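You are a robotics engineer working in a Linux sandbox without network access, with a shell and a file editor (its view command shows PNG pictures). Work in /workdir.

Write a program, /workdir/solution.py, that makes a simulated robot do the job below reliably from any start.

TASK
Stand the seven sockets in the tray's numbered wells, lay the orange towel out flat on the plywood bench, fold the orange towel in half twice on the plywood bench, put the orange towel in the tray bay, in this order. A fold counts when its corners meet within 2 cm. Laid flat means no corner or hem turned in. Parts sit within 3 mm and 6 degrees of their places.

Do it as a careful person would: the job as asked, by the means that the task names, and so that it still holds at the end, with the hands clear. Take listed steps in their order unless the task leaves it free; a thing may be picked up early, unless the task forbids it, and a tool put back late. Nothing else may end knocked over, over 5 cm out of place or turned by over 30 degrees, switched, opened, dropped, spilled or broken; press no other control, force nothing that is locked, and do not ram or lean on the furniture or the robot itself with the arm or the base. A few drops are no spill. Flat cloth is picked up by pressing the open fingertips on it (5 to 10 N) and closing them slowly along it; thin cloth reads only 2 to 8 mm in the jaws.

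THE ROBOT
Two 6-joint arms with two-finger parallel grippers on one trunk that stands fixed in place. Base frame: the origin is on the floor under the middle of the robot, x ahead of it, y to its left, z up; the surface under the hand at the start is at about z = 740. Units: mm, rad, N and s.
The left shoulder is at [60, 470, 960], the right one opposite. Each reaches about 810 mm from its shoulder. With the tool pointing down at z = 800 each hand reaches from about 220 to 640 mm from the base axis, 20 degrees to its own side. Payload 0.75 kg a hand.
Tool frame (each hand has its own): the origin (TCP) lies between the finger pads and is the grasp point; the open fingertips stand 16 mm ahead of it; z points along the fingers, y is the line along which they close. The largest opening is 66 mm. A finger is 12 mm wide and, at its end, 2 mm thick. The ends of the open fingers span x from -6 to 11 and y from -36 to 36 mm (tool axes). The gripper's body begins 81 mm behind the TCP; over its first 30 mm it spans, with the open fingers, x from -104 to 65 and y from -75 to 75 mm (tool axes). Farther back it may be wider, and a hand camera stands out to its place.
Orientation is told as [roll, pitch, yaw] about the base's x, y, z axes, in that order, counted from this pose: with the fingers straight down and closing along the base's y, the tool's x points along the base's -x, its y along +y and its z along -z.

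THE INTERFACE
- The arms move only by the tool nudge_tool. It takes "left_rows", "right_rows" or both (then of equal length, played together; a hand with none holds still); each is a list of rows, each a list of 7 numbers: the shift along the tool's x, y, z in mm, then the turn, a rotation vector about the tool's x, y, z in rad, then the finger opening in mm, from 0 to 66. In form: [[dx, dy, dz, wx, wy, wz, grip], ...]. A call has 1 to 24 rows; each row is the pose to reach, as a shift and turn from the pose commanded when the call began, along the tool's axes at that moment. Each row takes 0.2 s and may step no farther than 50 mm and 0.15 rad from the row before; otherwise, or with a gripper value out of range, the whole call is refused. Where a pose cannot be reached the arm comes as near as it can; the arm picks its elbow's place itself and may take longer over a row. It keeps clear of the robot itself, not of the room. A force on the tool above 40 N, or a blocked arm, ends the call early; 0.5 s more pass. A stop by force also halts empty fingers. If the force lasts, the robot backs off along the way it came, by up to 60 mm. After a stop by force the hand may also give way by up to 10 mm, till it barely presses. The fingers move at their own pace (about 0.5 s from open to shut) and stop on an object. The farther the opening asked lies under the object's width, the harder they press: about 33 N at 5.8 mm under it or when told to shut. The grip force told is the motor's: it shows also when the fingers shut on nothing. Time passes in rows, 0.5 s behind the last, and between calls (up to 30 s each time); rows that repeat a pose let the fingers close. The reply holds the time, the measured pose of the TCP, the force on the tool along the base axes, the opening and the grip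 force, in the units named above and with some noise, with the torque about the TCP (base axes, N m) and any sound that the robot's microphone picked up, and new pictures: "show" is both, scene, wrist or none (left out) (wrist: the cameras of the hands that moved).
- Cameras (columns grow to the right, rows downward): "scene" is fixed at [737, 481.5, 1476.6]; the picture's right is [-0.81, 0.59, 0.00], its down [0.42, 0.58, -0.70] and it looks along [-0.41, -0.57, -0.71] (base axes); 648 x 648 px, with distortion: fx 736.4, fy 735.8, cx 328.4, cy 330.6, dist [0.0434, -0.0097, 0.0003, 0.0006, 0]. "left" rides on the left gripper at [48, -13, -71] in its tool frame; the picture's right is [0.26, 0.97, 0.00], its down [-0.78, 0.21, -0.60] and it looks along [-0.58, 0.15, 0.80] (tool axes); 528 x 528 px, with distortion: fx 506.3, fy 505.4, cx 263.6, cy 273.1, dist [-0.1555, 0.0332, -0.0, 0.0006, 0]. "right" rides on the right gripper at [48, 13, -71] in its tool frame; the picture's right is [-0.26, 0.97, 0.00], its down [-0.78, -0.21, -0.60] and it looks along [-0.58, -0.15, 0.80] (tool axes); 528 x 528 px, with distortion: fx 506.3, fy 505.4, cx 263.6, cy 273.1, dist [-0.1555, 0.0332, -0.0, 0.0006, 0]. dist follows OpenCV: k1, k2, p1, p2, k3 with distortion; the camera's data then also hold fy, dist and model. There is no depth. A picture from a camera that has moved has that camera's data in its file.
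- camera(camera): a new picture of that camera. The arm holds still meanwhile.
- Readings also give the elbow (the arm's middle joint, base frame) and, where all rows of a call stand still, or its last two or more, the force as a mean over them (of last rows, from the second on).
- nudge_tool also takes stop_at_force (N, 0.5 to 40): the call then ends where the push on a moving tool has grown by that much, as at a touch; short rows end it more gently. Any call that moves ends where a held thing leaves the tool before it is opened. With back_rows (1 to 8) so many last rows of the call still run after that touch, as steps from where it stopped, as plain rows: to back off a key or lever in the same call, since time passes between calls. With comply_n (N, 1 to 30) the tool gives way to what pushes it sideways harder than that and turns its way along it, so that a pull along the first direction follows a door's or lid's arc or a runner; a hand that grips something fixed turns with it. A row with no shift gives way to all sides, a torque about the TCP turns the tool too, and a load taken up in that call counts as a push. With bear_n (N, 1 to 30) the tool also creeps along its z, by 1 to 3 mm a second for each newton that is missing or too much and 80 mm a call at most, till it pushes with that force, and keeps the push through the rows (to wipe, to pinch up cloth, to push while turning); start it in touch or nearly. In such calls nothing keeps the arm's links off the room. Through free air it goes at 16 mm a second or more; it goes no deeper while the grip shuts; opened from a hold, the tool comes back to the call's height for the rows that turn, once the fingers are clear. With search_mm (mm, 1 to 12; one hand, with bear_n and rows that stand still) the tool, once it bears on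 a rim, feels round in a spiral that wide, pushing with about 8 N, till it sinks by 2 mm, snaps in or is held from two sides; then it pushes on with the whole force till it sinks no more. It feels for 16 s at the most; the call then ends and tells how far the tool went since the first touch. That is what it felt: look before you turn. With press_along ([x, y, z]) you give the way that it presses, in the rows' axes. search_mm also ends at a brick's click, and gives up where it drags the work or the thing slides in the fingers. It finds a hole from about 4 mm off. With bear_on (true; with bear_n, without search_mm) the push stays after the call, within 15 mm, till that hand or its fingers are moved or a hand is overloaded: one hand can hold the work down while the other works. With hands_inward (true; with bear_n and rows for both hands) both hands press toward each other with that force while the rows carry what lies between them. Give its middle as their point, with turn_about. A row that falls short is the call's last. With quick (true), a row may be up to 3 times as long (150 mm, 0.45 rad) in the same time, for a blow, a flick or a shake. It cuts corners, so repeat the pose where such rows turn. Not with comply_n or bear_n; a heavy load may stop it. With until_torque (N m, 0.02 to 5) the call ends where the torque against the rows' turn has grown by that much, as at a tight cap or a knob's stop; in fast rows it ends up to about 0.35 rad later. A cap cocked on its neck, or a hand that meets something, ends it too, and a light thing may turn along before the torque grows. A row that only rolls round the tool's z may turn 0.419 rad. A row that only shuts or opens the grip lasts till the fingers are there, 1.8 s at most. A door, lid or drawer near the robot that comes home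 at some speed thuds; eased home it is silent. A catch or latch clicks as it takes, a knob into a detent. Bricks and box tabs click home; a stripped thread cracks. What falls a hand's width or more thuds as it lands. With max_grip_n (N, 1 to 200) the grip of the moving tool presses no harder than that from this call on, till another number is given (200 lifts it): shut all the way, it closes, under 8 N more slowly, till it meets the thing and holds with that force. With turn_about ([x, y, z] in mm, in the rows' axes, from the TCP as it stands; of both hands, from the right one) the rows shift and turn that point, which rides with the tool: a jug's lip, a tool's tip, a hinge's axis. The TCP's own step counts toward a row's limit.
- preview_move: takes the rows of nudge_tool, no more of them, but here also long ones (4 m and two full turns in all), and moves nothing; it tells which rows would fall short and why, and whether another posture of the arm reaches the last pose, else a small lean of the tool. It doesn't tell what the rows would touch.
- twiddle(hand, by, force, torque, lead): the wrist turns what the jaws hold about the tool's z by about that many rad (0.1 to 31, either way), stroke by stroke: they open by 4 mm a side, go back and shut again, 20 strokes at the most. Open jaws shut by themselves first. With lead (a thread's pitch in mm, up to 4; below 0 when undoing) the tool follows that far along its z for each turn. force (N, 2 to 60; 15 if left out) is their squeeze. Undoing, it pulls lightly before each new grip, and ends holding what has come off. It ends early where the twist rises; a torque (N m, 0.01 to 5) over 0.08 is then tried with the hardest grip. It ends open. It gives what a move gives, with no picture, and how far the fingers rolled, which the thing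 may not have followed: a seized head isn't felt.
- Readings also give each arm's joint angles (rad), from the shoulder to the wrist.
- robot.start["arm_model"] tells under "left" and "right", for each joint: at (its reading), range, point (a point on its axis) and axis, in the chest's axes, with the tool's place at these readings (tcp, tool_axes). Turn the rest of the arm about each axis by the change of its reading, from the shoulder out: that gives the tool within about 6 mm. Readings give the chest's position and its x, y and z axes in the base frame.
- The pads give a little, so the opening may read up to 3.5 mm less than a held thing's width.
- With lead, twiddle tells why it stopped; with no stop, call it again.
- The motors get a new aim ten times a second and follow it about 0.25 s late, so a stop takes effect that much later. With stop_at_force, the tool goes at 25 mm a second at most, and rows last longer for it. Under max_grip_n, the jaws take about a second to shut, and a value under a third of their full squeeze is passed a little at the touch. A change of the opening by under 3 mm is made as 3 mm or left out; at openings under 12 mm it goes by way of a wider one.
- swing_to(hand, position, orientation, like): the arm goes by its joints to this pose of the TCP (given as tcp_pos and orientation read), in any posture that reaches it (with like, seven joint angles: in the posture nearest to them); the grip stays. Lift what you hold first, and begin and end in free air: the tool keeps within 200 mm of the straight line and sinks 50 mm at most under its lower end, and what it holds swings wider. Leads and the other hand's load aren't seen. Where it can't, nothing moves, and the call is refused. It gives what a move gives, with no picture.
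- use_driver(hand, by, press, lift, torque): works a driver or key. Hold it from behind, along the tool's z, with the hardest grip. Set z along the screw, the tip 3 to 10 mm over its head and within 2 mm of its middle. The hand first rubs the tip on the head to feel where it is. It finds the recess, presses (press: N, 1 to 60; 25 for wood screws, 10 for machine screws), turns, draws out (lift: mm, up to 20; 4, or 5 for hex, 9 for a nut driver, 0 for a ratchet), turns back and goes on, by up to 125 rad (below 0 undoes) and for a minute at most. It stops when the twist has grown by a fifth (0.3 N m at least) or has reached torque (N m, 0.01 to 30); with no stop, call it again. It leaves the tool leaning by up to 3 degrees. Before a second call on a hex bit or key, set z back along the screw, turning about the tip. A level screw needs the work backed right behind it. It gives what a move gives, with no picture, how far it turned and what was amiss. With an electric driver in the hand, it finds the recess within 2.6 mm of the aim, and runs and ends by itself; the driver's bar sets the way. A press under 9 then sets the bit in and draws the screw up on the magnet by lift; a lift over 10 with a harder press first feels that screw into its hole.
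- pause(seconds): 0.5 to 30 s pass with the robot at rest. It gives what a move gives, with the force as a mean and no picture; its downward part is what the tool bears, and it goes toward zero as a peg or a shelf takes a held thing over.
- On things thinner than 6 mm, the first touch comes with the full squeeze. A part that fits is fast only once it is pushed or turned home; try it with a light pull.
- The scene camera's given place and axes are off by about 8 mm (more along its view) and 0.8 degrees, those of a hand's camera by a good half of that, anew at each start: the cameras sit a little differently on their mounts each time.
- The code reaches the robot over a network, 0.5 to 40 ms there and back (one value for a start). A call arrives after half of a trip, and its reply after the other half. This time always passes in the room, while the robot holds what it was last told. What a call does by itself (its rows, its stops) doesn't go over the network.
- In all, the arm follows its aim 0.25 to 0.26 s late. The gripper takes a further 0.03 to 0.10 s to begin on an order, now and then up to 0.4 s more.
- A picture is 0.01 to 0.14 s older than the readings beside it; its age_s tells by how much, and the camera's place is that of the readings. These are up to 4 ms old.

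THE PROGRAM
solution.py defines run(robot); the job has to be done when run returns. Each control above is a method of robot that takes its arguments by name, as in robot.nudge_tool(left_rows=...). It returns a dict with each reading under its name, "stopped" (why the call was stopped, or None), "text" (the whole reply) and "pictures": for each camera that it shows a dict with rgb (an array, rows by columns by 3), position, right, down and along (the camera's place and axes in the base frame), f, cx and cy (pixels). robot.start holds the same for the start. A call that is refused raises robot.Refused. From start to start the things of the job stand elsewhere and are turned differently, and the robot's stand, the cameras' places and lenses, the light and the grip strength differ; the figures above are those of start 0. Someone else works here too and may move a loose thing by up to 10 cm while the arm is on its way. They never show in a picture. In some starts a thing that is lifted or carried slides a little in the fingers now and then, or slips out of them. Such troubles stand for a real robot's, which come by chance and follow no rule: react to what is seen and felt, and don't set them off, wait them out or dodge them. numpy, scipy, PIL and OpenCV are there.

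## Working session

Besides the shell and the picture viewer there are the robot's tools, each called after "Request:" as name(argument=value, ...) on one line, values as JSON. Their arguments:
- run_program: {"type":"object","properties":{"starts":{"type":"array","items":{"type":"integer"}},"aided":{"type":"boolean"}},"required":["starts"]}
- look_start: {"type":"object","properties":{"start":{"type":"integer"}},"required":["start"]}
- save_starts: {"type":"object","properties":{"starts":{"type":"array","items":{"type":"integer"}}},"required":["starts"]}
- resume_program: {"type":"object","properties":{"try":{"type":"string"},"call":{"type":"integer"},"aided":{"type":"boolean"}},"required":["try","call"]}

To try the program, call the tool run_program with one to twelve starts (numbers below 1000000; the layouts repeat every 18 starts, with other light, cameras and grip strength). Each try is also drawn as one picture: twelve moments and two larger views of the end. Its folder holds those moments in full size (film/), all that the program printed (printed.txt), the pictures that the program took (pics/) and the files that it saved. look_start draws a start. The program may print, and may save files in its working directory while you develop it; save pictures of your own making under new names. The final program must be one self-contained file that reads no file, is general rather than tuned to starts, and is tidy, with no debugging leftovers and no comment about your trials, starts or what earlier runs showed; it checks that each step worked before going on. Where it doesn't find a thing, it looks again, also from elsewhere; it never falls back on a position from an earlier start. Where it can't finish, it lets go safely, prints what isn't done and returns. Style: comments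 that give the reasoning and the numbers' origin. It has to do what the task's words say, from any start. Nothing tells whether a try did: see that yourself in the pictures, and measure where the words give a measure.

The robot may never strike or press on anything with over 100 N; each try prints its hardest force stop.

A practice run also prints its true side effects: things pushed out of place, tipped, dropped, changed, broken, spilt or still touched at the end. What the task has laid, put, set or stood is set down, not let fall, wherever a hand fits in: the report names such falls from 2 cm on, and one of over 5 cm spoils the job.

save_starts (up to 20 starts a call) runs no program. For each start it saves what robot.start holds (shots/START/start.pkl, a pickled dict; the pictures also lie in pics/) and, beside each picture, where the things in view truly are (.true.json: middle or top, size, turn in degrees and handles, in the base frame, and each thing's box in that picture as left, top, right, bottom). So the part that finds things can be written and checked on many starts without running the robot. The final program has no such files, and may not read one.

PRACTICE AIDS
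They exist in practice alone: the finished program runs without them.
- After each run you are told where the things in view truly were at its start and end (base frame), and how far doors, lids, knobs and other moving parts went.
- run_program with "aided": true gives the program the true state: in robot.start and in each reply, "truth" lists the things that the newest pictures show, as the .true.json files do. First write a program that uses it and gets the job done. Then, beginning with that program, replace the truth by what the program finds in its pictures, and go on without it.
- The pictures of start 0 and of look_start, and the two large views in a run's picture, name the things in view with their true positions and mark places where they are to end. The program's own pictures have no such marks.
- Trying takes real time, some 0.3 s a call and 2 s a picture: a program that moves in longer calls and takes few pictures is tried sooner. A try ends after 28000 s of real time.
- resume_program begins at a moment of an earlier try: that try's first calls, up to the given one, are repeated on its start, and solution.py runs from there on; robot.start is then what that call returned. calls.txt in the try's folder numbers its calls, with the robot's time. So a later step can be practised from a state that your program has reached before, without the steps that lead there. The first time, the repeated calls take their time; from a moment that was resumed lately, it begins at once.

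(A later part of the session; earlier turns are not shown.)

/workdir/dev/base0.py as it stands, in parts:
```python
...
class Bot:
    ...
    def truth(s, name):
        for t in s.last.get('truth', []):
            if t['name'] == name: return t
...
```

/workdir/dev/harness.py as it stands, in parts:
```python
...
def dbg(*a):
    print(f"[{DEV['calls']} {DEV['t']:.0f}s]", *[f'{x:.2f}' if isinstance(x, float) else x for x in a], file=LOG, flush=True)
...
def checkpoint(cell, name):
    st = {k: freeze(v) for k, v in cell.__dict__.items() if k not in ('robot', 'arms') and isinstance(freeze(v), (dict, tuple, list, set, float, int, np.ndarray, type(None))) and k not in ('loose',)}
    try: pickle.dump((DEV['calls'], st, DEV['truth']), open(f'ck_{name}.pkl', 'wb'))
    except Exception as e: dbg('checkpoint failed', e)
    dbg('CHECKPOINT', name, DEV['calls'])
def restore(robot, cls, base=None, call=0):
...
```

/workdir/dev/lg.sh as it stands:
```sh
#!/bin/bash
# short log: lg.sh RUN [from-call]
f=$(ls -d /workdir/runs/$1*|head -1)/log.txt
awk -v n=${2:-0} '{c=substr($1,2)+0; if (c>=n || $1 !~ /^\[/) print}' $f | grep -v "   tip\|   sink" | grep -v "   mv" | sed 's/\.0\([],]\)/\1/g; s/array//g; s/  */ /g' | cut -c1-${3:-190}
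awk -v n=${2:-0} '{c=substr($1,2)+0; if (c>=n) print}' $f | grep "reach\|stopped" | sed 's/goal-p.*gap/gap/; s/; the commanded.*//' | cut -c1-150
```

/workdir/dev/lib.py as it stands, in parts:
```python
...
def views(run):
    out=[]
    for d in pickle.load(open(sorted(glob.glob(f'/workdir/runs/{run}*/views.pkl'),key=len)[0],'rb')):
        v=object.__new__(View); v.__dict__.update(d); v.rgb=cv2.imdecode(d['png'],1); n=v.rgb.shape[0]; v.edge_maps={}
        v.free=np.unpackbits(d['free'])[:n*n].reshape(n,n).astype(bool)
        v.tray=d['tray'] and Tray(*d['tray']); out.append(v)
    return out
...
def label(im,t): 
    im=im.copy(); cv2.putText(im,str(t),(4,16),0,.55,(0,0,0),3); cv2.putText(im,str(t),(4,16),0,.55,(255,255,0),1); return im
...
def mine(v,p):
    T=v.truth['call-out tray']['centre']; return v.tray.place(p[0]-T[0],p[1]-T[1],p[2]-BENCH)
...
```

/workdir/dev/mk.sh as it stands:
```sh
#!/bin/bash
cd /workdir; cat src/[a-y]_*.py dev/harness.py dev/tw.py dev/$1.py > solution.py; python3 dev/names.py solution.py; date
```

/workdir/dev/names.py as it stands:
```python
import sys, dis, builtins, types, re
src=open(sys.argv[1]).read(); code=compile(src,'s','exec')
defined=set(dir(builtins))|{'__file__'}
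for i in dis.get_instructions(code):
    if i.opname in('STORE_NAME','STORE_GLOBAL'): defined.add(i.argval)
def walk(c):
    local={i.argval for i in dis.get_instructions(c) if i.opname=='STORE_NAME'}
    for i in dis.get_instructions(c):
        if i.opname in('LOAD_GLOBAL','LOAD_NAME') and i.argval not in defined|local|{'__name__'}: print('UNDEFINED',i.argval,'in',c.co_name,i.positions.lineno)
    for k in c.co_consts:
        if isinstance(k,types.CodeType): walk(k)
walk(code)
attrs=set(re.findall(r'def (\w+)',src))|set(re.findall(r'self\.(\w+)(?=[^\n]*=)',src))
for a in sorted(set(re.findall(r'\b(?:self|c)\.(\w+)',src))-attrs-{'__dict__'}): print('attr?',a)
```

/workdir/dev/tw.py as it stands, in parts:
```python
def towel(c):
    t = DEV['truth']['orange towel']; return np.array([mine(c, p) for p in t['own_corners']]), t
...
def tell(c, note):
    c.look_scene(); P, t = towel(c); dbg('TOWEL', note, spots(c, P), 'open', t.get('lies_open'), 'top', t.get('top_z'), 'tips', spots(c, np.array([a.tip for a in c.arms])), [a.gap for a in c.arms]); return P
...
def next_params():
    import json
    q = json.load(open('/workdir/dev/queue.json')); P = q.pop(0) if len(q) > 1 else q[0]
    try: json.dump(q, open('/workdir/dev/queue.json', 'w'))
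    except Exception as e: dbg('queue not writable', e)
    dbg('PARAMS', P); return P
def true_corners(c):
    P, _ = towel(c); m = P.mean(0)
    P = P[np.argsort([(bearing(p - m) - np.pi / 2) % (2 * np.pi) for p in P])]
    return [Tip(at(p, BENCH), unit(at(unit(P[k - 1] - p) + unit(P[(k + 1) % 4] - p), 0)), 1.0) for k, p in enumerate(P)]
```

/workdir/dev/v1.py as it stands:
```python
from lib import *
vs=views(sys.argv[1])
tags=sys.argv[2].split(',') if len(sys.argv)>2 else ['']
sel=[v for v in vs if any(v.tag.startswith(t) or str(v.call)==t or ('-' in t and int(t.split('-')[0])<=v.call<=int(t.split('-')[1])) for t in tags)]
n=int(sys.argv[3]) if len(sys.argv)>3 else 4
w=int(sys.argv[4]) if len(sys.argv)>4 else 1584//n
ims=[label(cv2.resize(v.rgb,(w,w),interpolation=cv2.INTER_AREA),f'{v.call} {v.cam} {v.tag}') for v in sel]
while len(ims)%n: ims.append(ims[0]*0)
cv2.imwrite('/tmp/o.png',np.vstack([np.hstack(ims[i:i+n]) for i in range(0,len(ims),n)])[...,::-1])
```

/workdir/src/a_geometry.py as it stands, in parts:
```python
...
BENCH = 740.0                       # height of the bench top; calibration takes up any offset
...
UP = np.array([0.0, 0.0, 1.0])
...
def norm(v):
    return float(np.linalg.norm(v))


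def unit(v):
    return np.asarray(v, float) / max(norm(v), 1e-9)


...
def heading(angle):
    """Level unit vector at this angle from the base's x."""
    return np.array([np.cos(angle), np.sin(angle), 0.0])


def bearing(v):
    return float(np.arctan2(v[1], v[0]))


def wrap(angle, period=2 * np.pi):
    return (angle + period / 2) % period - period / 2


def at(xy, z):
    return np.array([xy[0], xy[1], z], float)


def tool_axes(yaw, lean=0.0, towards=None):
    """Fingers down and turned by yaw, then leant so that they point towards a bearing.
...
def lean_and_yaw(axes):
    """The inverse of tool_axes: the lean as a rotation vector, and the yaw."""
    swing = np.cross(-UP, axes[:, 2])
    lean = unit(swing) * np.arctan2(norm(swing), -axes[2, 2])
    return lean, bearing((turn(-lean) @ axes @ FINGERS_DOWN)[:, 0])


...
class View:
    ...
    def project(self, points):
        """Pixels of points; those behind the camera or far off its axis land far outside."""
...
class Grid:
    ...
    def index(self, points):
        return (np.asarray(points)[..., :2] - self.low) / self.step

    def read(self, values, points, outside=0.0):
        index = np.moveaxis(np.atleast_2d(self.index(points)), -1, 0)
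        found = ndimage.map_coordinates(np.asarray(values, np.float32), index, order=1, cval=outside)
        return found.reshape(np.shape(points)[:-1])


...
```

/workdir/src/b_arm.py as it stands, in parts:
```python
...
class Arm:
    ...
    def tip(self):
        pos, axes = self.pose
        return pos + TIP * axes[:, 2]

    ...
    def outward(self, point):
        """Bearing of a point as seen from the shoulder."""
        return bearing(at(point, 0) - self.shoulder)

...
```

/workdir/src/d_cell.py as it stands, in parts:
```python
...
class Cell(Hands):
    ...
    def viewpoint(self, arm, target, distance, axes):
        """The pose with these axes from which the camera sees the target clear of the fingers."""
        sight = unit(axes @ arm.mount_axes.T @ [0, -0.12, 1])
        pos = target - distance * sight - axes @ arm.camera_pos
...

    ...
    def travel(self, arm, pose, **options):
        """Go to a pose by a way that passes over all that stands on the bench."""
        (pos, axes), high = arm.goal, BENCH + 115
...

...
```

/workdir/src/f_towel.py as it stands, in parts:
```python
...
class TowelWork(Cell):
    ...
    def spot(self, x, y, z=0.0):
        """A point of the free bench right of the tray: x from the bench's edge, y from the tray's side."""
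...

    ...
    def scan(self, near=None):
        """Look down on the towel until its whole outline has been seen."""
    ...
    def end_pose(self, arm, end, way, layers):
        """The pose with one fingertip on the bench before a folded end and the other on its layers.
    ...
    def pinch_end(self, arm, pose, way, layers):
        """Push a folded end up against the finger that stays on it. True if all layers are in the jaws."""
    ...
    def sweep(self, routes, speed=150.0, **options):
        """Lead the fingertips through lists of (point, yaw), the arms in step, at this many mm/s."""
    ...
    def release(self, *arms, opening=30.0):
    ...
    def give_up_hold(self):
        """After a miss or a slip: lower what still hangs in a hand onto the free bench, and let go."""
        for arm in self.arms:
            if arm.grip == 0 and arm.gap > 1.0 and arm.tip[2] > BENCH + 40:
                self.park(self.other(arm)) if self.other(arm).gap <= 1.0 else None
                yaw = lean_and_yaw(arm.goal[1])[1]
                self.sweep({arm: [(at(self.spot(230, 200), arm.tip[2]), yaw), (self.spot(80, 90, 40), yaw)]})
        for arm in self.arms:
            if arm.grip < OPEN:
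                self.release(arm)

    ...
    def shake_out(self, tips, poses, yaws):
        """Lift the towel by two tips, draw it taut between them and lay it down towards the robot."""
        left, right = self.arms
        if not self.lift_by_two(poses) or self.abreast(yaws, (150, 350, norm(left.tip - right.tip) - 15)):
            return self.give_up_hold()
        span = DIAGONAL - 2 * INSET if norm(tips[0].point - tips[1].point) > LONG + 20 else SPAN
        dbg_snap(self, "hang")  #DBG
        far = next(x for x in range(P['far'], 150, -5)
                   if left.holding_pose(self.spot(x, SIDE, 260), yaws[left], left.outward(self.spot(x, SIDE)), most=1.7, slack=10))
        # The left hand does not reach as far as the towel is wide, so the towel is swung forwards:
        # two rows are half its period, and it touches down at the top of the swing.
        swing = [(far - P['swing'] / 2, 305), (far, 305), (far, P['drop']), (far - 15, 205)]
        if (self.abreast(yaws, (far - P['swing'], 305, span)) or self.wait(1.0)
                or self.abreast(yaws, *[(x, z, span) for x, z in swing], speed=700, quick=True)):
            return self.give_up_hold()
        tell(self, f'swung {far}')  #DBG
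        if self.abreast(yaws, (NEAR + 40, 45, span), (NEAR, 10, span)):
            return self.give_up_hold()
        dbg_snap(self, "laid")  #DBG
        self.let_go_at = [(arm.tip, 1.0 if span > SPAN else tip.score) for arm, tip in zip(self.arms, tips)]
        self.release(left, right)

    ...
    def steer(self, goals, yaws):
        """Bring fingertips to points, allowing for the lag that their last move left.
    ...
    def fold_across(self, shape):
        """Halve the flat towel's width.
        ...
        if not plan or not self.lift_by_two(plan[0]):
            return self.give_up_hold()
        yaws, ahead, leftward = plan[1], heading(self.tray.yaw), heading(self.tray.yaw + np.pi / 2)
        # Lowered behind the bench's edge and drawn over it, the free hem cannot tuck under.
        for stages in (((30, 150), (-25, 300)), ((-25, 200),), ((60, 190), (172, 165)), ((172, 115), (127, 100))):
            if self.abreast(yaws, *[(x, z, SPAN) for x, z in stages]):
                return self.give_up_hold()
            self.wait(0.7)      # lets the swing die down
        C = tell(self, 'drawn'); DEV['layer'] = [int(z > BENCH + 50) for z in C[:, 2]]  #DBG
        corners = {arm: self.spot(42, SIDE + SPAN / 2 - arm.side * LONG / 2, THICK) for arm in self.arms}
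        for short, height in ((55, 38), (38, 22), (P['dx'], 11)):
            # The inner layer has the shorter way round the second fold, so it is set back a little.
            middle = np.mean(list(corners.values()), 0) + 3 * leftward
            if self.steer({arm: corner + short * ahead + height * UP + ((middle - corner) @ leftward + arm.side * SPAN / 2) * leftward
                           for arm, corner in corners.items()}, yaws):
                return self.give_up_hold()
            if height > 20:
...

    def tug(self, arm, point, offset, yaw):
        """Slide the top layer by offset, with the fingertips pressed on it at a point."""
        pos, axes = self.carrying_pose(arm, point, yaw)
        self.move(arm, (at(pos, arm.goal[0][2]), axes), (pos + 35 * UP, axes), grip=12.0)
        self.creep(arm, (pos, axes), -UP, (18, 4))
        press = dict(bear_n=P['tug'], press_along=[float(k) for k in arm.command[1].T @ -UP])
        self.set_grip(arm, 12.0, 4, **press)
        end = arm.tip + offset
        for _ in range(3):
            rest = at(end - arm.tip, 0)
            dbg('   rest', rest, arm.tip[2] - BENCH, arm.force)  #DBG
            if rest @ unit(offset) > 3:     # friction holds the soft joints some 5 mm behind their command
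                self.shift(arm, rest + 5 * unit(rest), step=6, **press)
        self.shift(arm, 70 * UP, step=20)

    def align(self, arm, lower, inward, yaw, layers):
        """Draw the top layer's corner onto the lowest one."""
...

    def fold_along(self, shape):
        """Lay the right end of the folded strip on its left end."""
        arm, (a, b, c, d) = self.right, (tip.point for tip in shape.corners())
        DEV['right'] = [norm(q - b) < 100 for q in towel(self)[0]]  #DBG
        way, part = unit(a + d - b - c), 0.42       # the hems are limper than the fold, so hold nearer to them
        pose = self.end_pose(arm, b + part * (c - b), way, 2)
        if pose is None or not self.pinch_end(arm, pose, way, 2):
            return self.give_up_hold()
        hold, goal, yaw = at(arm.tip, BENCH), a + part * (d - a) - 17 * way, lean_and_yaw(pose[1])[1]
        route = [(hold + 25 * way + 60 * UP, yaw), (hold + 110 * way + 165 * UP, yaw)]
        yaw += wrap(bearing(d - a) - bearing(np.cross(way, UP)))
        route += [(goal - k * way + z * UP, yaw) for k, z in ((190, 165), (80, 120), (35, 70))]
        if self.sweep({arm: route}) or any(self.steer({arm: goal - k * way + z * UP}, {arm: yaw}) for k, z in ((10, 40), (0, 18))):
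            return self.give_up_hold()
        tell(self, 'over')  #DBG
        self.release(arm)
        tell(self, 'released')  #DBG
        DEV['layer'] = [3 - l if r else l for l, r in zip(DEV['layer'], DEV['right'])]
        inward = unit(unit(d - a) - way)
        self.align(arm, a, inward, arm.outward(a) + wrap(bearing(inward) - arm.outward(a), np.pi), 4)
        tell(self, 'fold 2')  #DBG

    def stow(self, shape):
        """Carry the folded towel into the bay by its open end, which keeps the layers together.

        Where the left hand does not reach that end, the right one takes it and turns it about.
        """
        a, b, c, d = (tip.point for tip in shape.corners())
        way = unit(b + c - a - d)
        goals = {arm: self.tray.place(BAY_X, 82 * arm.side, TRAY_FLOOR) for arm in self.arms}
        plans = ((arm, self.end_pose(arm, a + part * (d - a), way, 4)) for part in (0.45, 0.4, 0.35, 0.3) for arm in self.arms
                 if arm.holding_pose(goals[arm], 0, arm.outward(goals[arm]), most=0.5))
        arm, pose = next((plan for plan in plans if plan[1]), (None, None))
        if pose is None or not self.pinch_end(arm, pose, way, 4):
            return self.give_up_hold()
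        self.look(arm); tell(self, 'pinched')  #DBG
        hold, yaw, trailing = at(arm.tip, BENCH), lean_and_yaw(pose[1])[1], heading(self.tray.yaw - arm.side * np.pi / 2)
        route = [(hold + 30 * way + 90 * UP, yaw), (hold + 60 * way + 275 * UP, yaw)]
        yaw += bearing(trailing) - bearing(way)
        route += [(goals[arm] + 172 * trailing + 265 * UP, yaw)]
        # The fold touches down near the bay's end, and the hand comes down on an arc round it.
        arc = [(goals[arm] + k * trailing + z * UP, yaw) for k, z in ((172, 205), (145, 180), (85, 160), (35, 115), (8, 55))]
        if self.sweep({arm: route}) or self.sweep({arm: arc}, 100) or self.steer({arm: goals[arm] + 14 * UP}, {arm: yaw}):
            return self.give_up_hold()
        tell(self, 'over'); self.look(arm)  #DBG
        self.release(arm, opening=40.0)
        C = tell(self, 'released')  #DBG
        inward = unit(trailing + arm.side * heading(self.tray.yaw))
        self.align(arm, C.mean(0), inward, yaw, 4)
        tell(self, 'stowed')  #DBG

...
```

View /tmp/o.png

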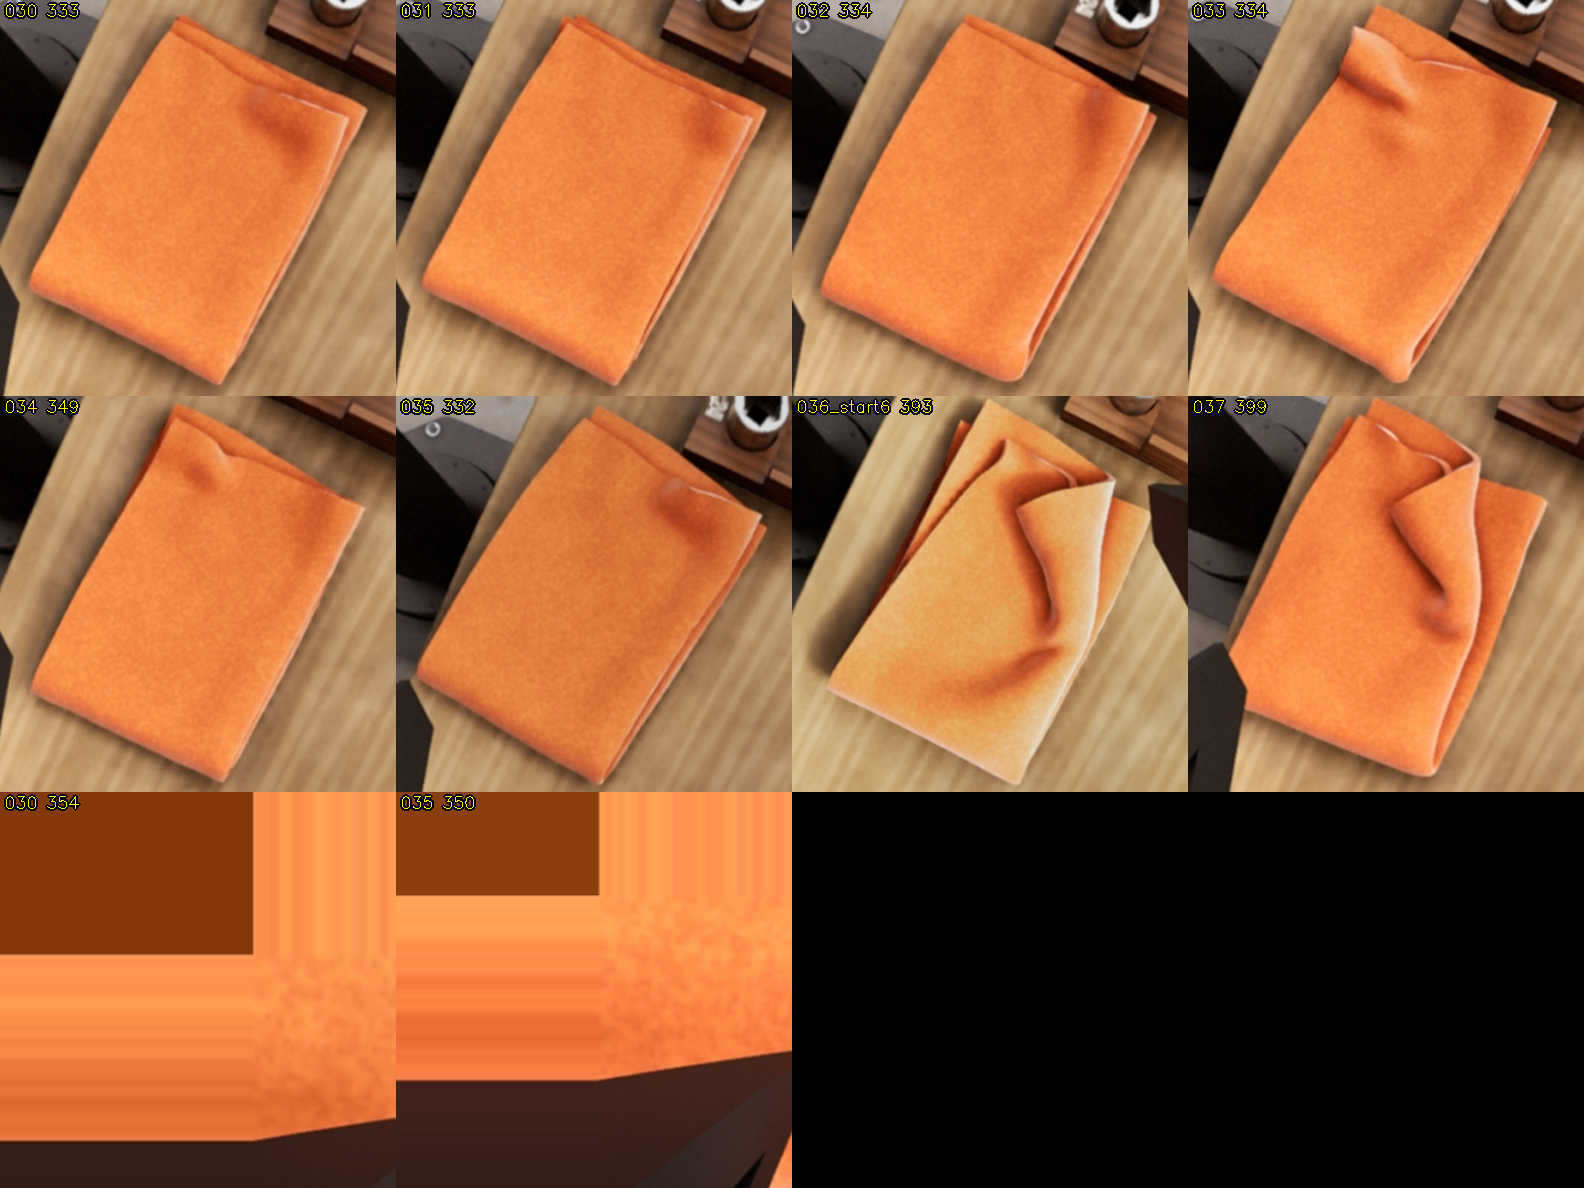

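```bash
cd /workdir && python3 - <<'E'
import re
p='src/f_towel.py'; s=open(p).read()
a=s.index("    def tug(self"); b=s.index("    def fold_along")
s=s[:a]+s[b:]
s=s.replace("""        for arm in self.arms:
            self.align(arm, corners[arm], unit(ahead - arm.side * leftward), yaws[arm], 2)
        tell(self, 'fold 1')  #DBG
""","")
s=s.replace("""        DEV['layer'] = [3 - l if r else l for l, r in zip(DEV['layer'], DEV['right'])]
        inward = unit(unit(d - a) - way)
        self.align(arm, a, inward, arm.outward(a) + wrap(bearing(inward) - arm.outward(a), np.pi), 4)
        tell(self, 'fold 2')  #DBG
""","")
s=s.replace("""        C = tell(self, 'released')  #DBG
        inward = unit(trailing + arm.side * heading(self.tray.yaw))
        self.align(arm, C.mean(0), inward, yaw, 4)
""","")
s=s.replace("""        DEV['right'] = [norm(q - b) < 100 for q in towel(self)[0]]  #DBG
""","")
s=s.replace("C = tell(self, 'drawn'); DEV['layer'] = [int(z > BENCH + 50) for z in C[:, 2]]","tell(self, 'drawn')")
s=s.replace("P['far']","270").replace("P['swing'] / 2","65").replace("P['swing']","130").replace("P['drop']","255")
open(p,'w').write(s)
E
cat > dev/t12.py <<'E'
def experiment(robot):
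    global P; P = next_params()
    c = restore(robot, Job); c.random = np.random.default_rng(0); L, R = c.arms
    class S:
        def corners(self): return true_corners(c)
    c.fold_across(S())
    s = c.scan(c.spot(130, 240)); checkpoint(c, 'fold1')
    a, b, cc, d = (tip.point for tip in s.corners())
    way = unit(a + d - b - cc); part = P['part']
    pose = c.end_pose(R, b + part * (cc - b), way, 2)
    dbg('pinched', c.pinch_end(R, pose, way, 2)); tell(c, 'pinched')
    hold, goal, yaw = at(R.tip, BENCH), a + part * (d - a) - 17 * way, lean_and_yaw(pose[1])[1]
    look = c.viewpoint(L, goal - 40 * way, 400, tool_axes(-1.57, 1.3)) or c.viewpoint(L, goal - 40 * way, 400, tool_axes(-1.3, 1.2))
    dbg('look', look)
    if look: c.travel(L, look)
    def shot(n):
        tell(c, n)
        if look: c.look(L)
    for H in P['H']:
        route = [(hold + 25 * way + min(60, H) * UP, yaw), (hold + 0.67 * H * way + H * UP, yaw), (goal - 190 * way + H * UP, yaw)]
        c.sweep({R: route}); shot(f'mid {H}')
        c.sweep({R: [(goal - k * way + z * UP, yaw) for k, z in ((80, min(H, 120)), (35, min(H, 70)))]}); shot(f'near {H}')
        for k, z in ((10, 40), (0, 18)): c.steer({R: goal - k * way + z * UP}, {R: yaw})
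        shot(f'over {H}')
        if H == P['H'][-1]: break
        c.sweep({R: [(goal - 60 * way + 130 * UP, yaw), (goal - 200 * way + 190 * UP, yaw), (hold + 60 * way + 110 * UP, yaw), (hold + 10 * way + 30 * UP, yaw), (hold + 8 * UP, yaw)]}); shot('back')
    c.release(R); shot('released')
    s = c.scan(c.spot(130, 140)); checkpoint(c, 'fold2')
E
echo '[{"dx": 12, "part": 0.45, "H": [70, 110, 165, 50]}]' > dev/queue.json
dev/mk.sh t12 | grep -v "UNDEFINED P " ; python3 -c "import solution"
```

```text
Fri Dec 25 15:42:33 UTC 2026
```

Request:
resume_program(try="022_start1", call=272, aided=true)

```text
start 1: the program ran to its end; ended at 561 s after 89 calls; force stops 0; side effects: none; picture: runs/038_start1/film.png
truly, at the start (base frame, mm): eleven millimetre socket middle [325.0, -152.0, 758.0], turned 41.0 degrees; thirteen millimetre socket middle [272.0, 320.0, 759.0], turned -174.0 degrees; fifteen millimetre socket middle [273.0, 426.0, 760.0], turned 55.0 degrees; seventeen millimetre socket middle [322.0, 289.0, 760.0], turned 128.0 degrees; nineteen millimetre socket middle [371.0, 16.0, 761.0], turned -147.0 degrees; twenty-two millimetre socket middle [329.0, 212.0, 762.0], turned 25.0 degrees; twenty-four millimetre socket middle [307.0, 53.0, 762.0], turned 67.0 degrees; orange towel middle [518.0, -94.0, 760.0], its own corners [[552.0, -121.0, 743.0], [616.0, -29.0, 743.0], [364.0, -40.0, 743.0], [504.0, -233.0, 749.0]], 28% lying open; plywood bench top [600.0, 60.0, 740.0], turned 90.0 degrees; tray bay top [527.0, 223.0, 748.0], turned -90.0 degrees; call-out tray middle [502.0, 223.0, 760.0], turned -90.0 degrees
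truly, at the end (base frame, mm): eleven millimetre socket middle [401.0, 344.0, 766.0], turned 45.0 degrees; thirteen millimetre socket middle [402.0, 312.0, 767.0], turned -163.0 degrees; fifteen millimetre socket middle [403.0, 279.0, 768.0], turned 2.0 degrees; seventeen millimetre socket middle [402.0, 242.0, 768.0], turned 121.0 degrees; nineteen millimetre socket middle [402.0, 202.0, 769.0], turned -124.0 degrees; twenty-two millimetre socket middle [403.0, 159.0, 770.0], turned 19.0 degrees; twenty-four millimetre socket middle [401.0, 113.0, 770.0], turned 77.0 degrees; orange towel middle [378.0, -54.0, 752.0], its own corners [[334.0, 49.0, 765.0], [315.0, 65.0, 755.0], [307.0, 52.0, 751.0], [303.0, 48.0, 743.0]], 27% lying open; plywood bench top [600.0, 60.0, 740.0], turned 90.0 degrees; tray bay top [527.0, 223.0, 748.0], turned -90.0 degrees; red tape gun middle [459.0, 469.0, 769.0], turned 2.0 degrees; call-out tray middle [501.0, 223.0, 760.0], turned -90.0 degrees; brown carton right bottom flap middle [370.0, 640.0, 744.0], turned to -0.0 degrees (shut 90.0, open 0.0); brown carton back bottom flap middle [366.0, 675.0, 751.0], turned to 0.0 degrees (shut 90.0, open 0.0); brown carton right wall middle [455.0, 640.0, 744.0], turned to 2.0 degrees (shut 90.0, open 0.0); brown carton back wall middle [455.0, 675.0, 751.0], turned to 178.0 degrees (shut 90.0, open 0.0)
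truly, parts that move: brown carton right bottom flap turns from 90 (shut) to 0 (open) degrees: -0 at the start, -0 to -0 on the way, -0 at the end; brown carton back bottom flap turns from 90 (shut) to 0 (open) degrees: 0 at the start, 0 to 0 on the way, 0 at the end; brown carton right wall turns from 90 (shut) to 0 (open) degrees: 2 at the start, 2 to 2 on the way, 2 at the end; brown carton back wall turns from 90 (shut) to 0 (open) degrees: 178 at the start, 178 to 178 on the way, 178 at the end
```

```bash
cd /workdir/dev && ./lg.sh 038 0 170 | sed 's/open [0-9.]* //'; python3 v1.py 038 shot,tell 8
```

```text
[0 424s] PARAMS {'dx': 12, 'part': 0.45, 'H': [70, 110, 165, 50]}
[0 424s] match 0.30 424.50 [329.2, 405.8, 1027] [336.8, -399, 1025.6]
[272 424s] restored /workdir/runs/022_start1/ck_spread.pkl
[279 445s] pinch left miss [-0.3 -0.4 -0.5] tip [283.3 43.7 742.6] lean 0.00 force [-1.5 2.6 6.1] GAP 3.80
[285 458s] pinch right miss [-0.1 -0.2 -0.9] tip [ 251.3 -338.9 741. ] lean 0.00 force [-7.5 6.3 3.1] GAP 4.60
[295 473s] TOWEL drawn [[58, 465, 8], [120, 463, 99], [106, 41, 108], [63, 31, 3]] top 857.00 tips [[116, 55, 95], [131, 450, 100]] [3.8, 4.2]
[298 474s] corners [[60, 32, 4], [59, 465, 4]]
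[301 476s] corners [[60, 33, 4], [59, 465, 4]]
[303 477s] TOWEL over [[58, 465, 9], [61, 455, 11], [62, 31, 21], [58, 31, 3]] top 769.00 tips [[72, 46, 8], [72, 443, 11]] [3.8, 4.2]
[306 480s] TOWEL released [[58, 465, 7], [67, 450, 8], [65, 27, 26], [59, 33, 3]] top 767.00 tips [[77, 32, 67], [65, 451, 76]] [30.4, 30]
[314 495s] SCAN area 0.51 top 767.00 [[308, -388, 747], [317, -373, 748], [319, 50, 766], [313, 44, 743]] [ 17.5 423.4 24.5 432. ]
[314 495s] CHECKPOINT fold1 314
[320 505s] pressed [ 371.7 -377. 746. ] outer z 1.95 [2.5 0.8 2.7]
[321 509s] pinch right miss [ 0. 0.9 -0.3] tip [ 373.8 -363.3 746.4] lean 0.19 force [ 0.8 -2. 10. ] GAP 4.60
[321 509s] pinched True
[322 509s] TOWEL pinched [[79, 434, 28], [70, 432, 37], [64, 31, 22], [60, 34, 3]] top 777.00 tips [[74, -319, 272], [123, 440, 6]] [66.1, 4.6]
[322 509s] look None
[324 512s] TOWEL mid 70 [[67, 240, 75], [54, 226, 82], [64, 31, 22], [60, 34, 3]] top 825.00 tips [[74, -319, 272], [117, 238, 64]] [66.1, 4.6]
[326 514s] TOWEL near 70 [[71, 83, 77], [59, 65, 80], [64, 31, 22], [60, 34, 3]] top 822.00 tips [[74, -319, 272], [120, 81, 63]] [66.1, 4.6]
[329 517s] TOWEL over 70 [[89, 40, 42], [74, 18, 38], [64, 21, 15], [60, 27, 3]] top 784.00 tips [[74, -320, 272], [129, 46, 19]] [66.1, 4.6]
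[331 522s] TOWEL back [[75, 462, 12], [63, 456, 16], [62, 24, 13], [58, 29, 3]] top 772.00 tips [[74, -320, 272], [124, 435, 8]] [66.1, 4.6]
[333 525s] TOWEL mid 110 [[71, 256, 114], [56, 231, 129], [62, 24, 13], [58, 29, 3]] top 869.00 tips [[74, -320, 272], [117, 234, 103]] [66.1, 4.6]
[335 527s] TOWEL near 110 [[76, 101, 81], [59, 67, 87], [62, 24, 13], [58, 29, 3]] top 827.00 tips [[74, -320, 272], [119, 82, 63]] [66.1, 4.6]
[338 529s] TOWEL over 110 [[93, 55, 46], [74, 21, 40], [62, 20, 14], [58, 25, 3]] top 786.00 tips [[74, -320, 272], [130, 46, 19]] [66.1, 4.6]
[340 535s] TOWEL back [[75, 461, 11], [64, 457, 15], [60, 24, 12], [56, 28, 3]] top 772.00 tips [[74, -320, 272], [123, 434, 8]] [66.1, 4.6]
[342 538s] TOWEL mid 165 [[73, 258, 162], [60, 241, 184], [60, 24, 12], [56, 28, 3]] top 924.00 tips [[74, -320, 272], [120, 233, 160]] [66.1, 4.6]
[344 540s] TOWEL near 165 [[78, 104, 78], [63, 68, 88], [60, 24, 12], [56, 28, 3]] top 828.00 tips [[74, -320, 272], [121, 84, 61]] [66.1, 4.6]
[347 542s] TOWEL over 165 [[93, 58, 48], [75, 23, 45], [60, 22, 13], [56, 27, 3]] top 788.00 tips [[74, -320, 272], [129, 47, 21]] [66.1, 4.6]
[349 548s] TOWEL back [[73, 461, 12], [60, 457, 19], [56, 27, 13], [52, 31, 3]] top 774.00 tips [[74, -320, 272], [120, 435, 9]] [66.1, 4.6]
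[351 550s] TOWEL mid 50 [[74, 258, 62], [59, 221, 72], [56, 27, 13], [52, 31, 3]] top 812.00 tips [[74, -320, 272], [117, 237, 45]] [66.1, 4.6]
[353 552s] TOWEL near 50 [[76, 98, 63], [60, 66, 68], [55, 27, 12], [52, 31, 3]] top 808.00 tips [[74, -320, 273], [117, 83, 42]] [66.1, 4.6]
[356 554s] TOWEL over 50 [[93, 61, 47], [74, 25, 45], [56, 27, 13], [52, 31, 3]] top 787.00 tips [[74, -320, 273], [129, 49, 19]] [66.1, 4.6]
[359 558s] TOWEL released [[83, 29, 25], [64, 13, 15], [56, 26, 11], [52, 30, 3]] top 774.00 tips [[74, -320, 273], [126, 50, 69]] [66.1, 30]
[361 561s] SCAN area 0.28 top 774.00 [[337, 48, 765], [318, 64, 755], [310, 51, 751], [306, 47, 743]] [26.8 15.8 9.8 38. ]
[361 561s] CHECKPOINT fold2 361
[361 561s] real time 349.24
[277 440s]    mv l tip [282.3  46.7 743.3] gap 5.70 stopped in row 16 (left hand): the held thing left the tool
[278 441s]    mv l tip [282.4  46.6 743.2] gap 5.70 stopped in row 3 (left hand): the held thing left the tool
[284 454s]    mv r tip [ 259.  -342.7  741.1] gap 33.40 stopped in row 11 (right hand): the held thing left the tool
```

View /tmp/o.png

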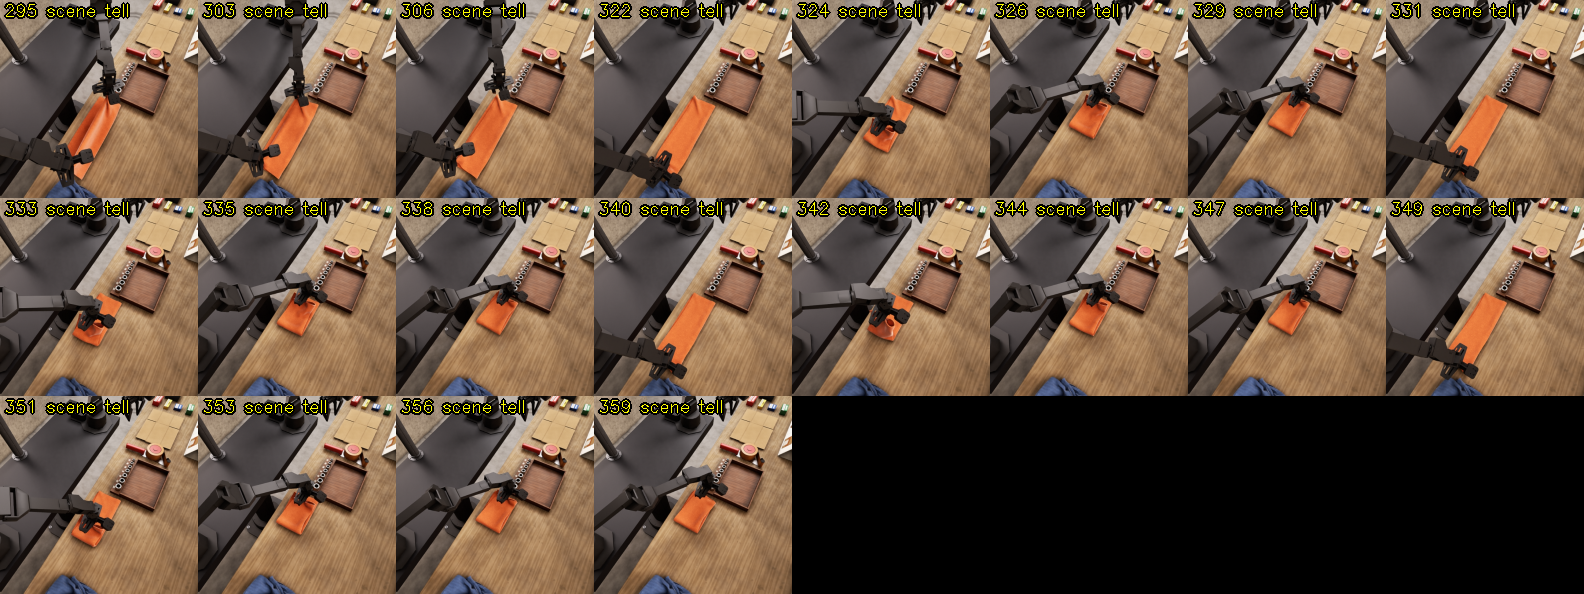

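```bash
cd /workdir/dev && cat > z.py <<'E'
from lib import *
# z.py RUN calls(comma) width_mm ncols [centre: corner idx list or 'm']
vs={v.call:v for v in views(sys.argv[1])}
calls=[int(k) for k in sys.argv[2].split(',')]; W=float(sys.argv[3]); n=int(sys.argv[4]); mode=sys.argv[5] if len(sys.argv)>5 else 'm'
w=1584//n; ims=[]
for k in calls:
    v=vs[k]; t=v.truth['orange towel']; C=np.array([mine(v,p) for p in t['own_corners']])
    m=mine(v,t['centre']) if mode=='m' else C[[int(i) for i in mode]].mean(0)+[50,0,0]
    c=v.project(m); px=int(W*v.focal[0]/norm(m-v.pos)); c=np.clip(c,px/2,v.rgb.shape[0]-px/2)
    im=cv2.getRectSubPix(v.rgb,(px,px),tuple(map(float,c)))
    ims.append(label(cv2.resize(im,(w,w),interpolation=cv2.INTER_CUBIC),f'{k} {v.cam} {v.tag}'))
while len(ims)%n: ims.append(ims[0]*0)
cv2.imwrite('/tmp/o.png',np.vstack([np.hstack(ims[i:i+n]) for i in range(0,len(ims),n)])[...,::-1])
E
python3 z.py 038 322,324,326,329,331,333,342,347,351,356,359,361 260 6 01
```

```text
(no output)
```

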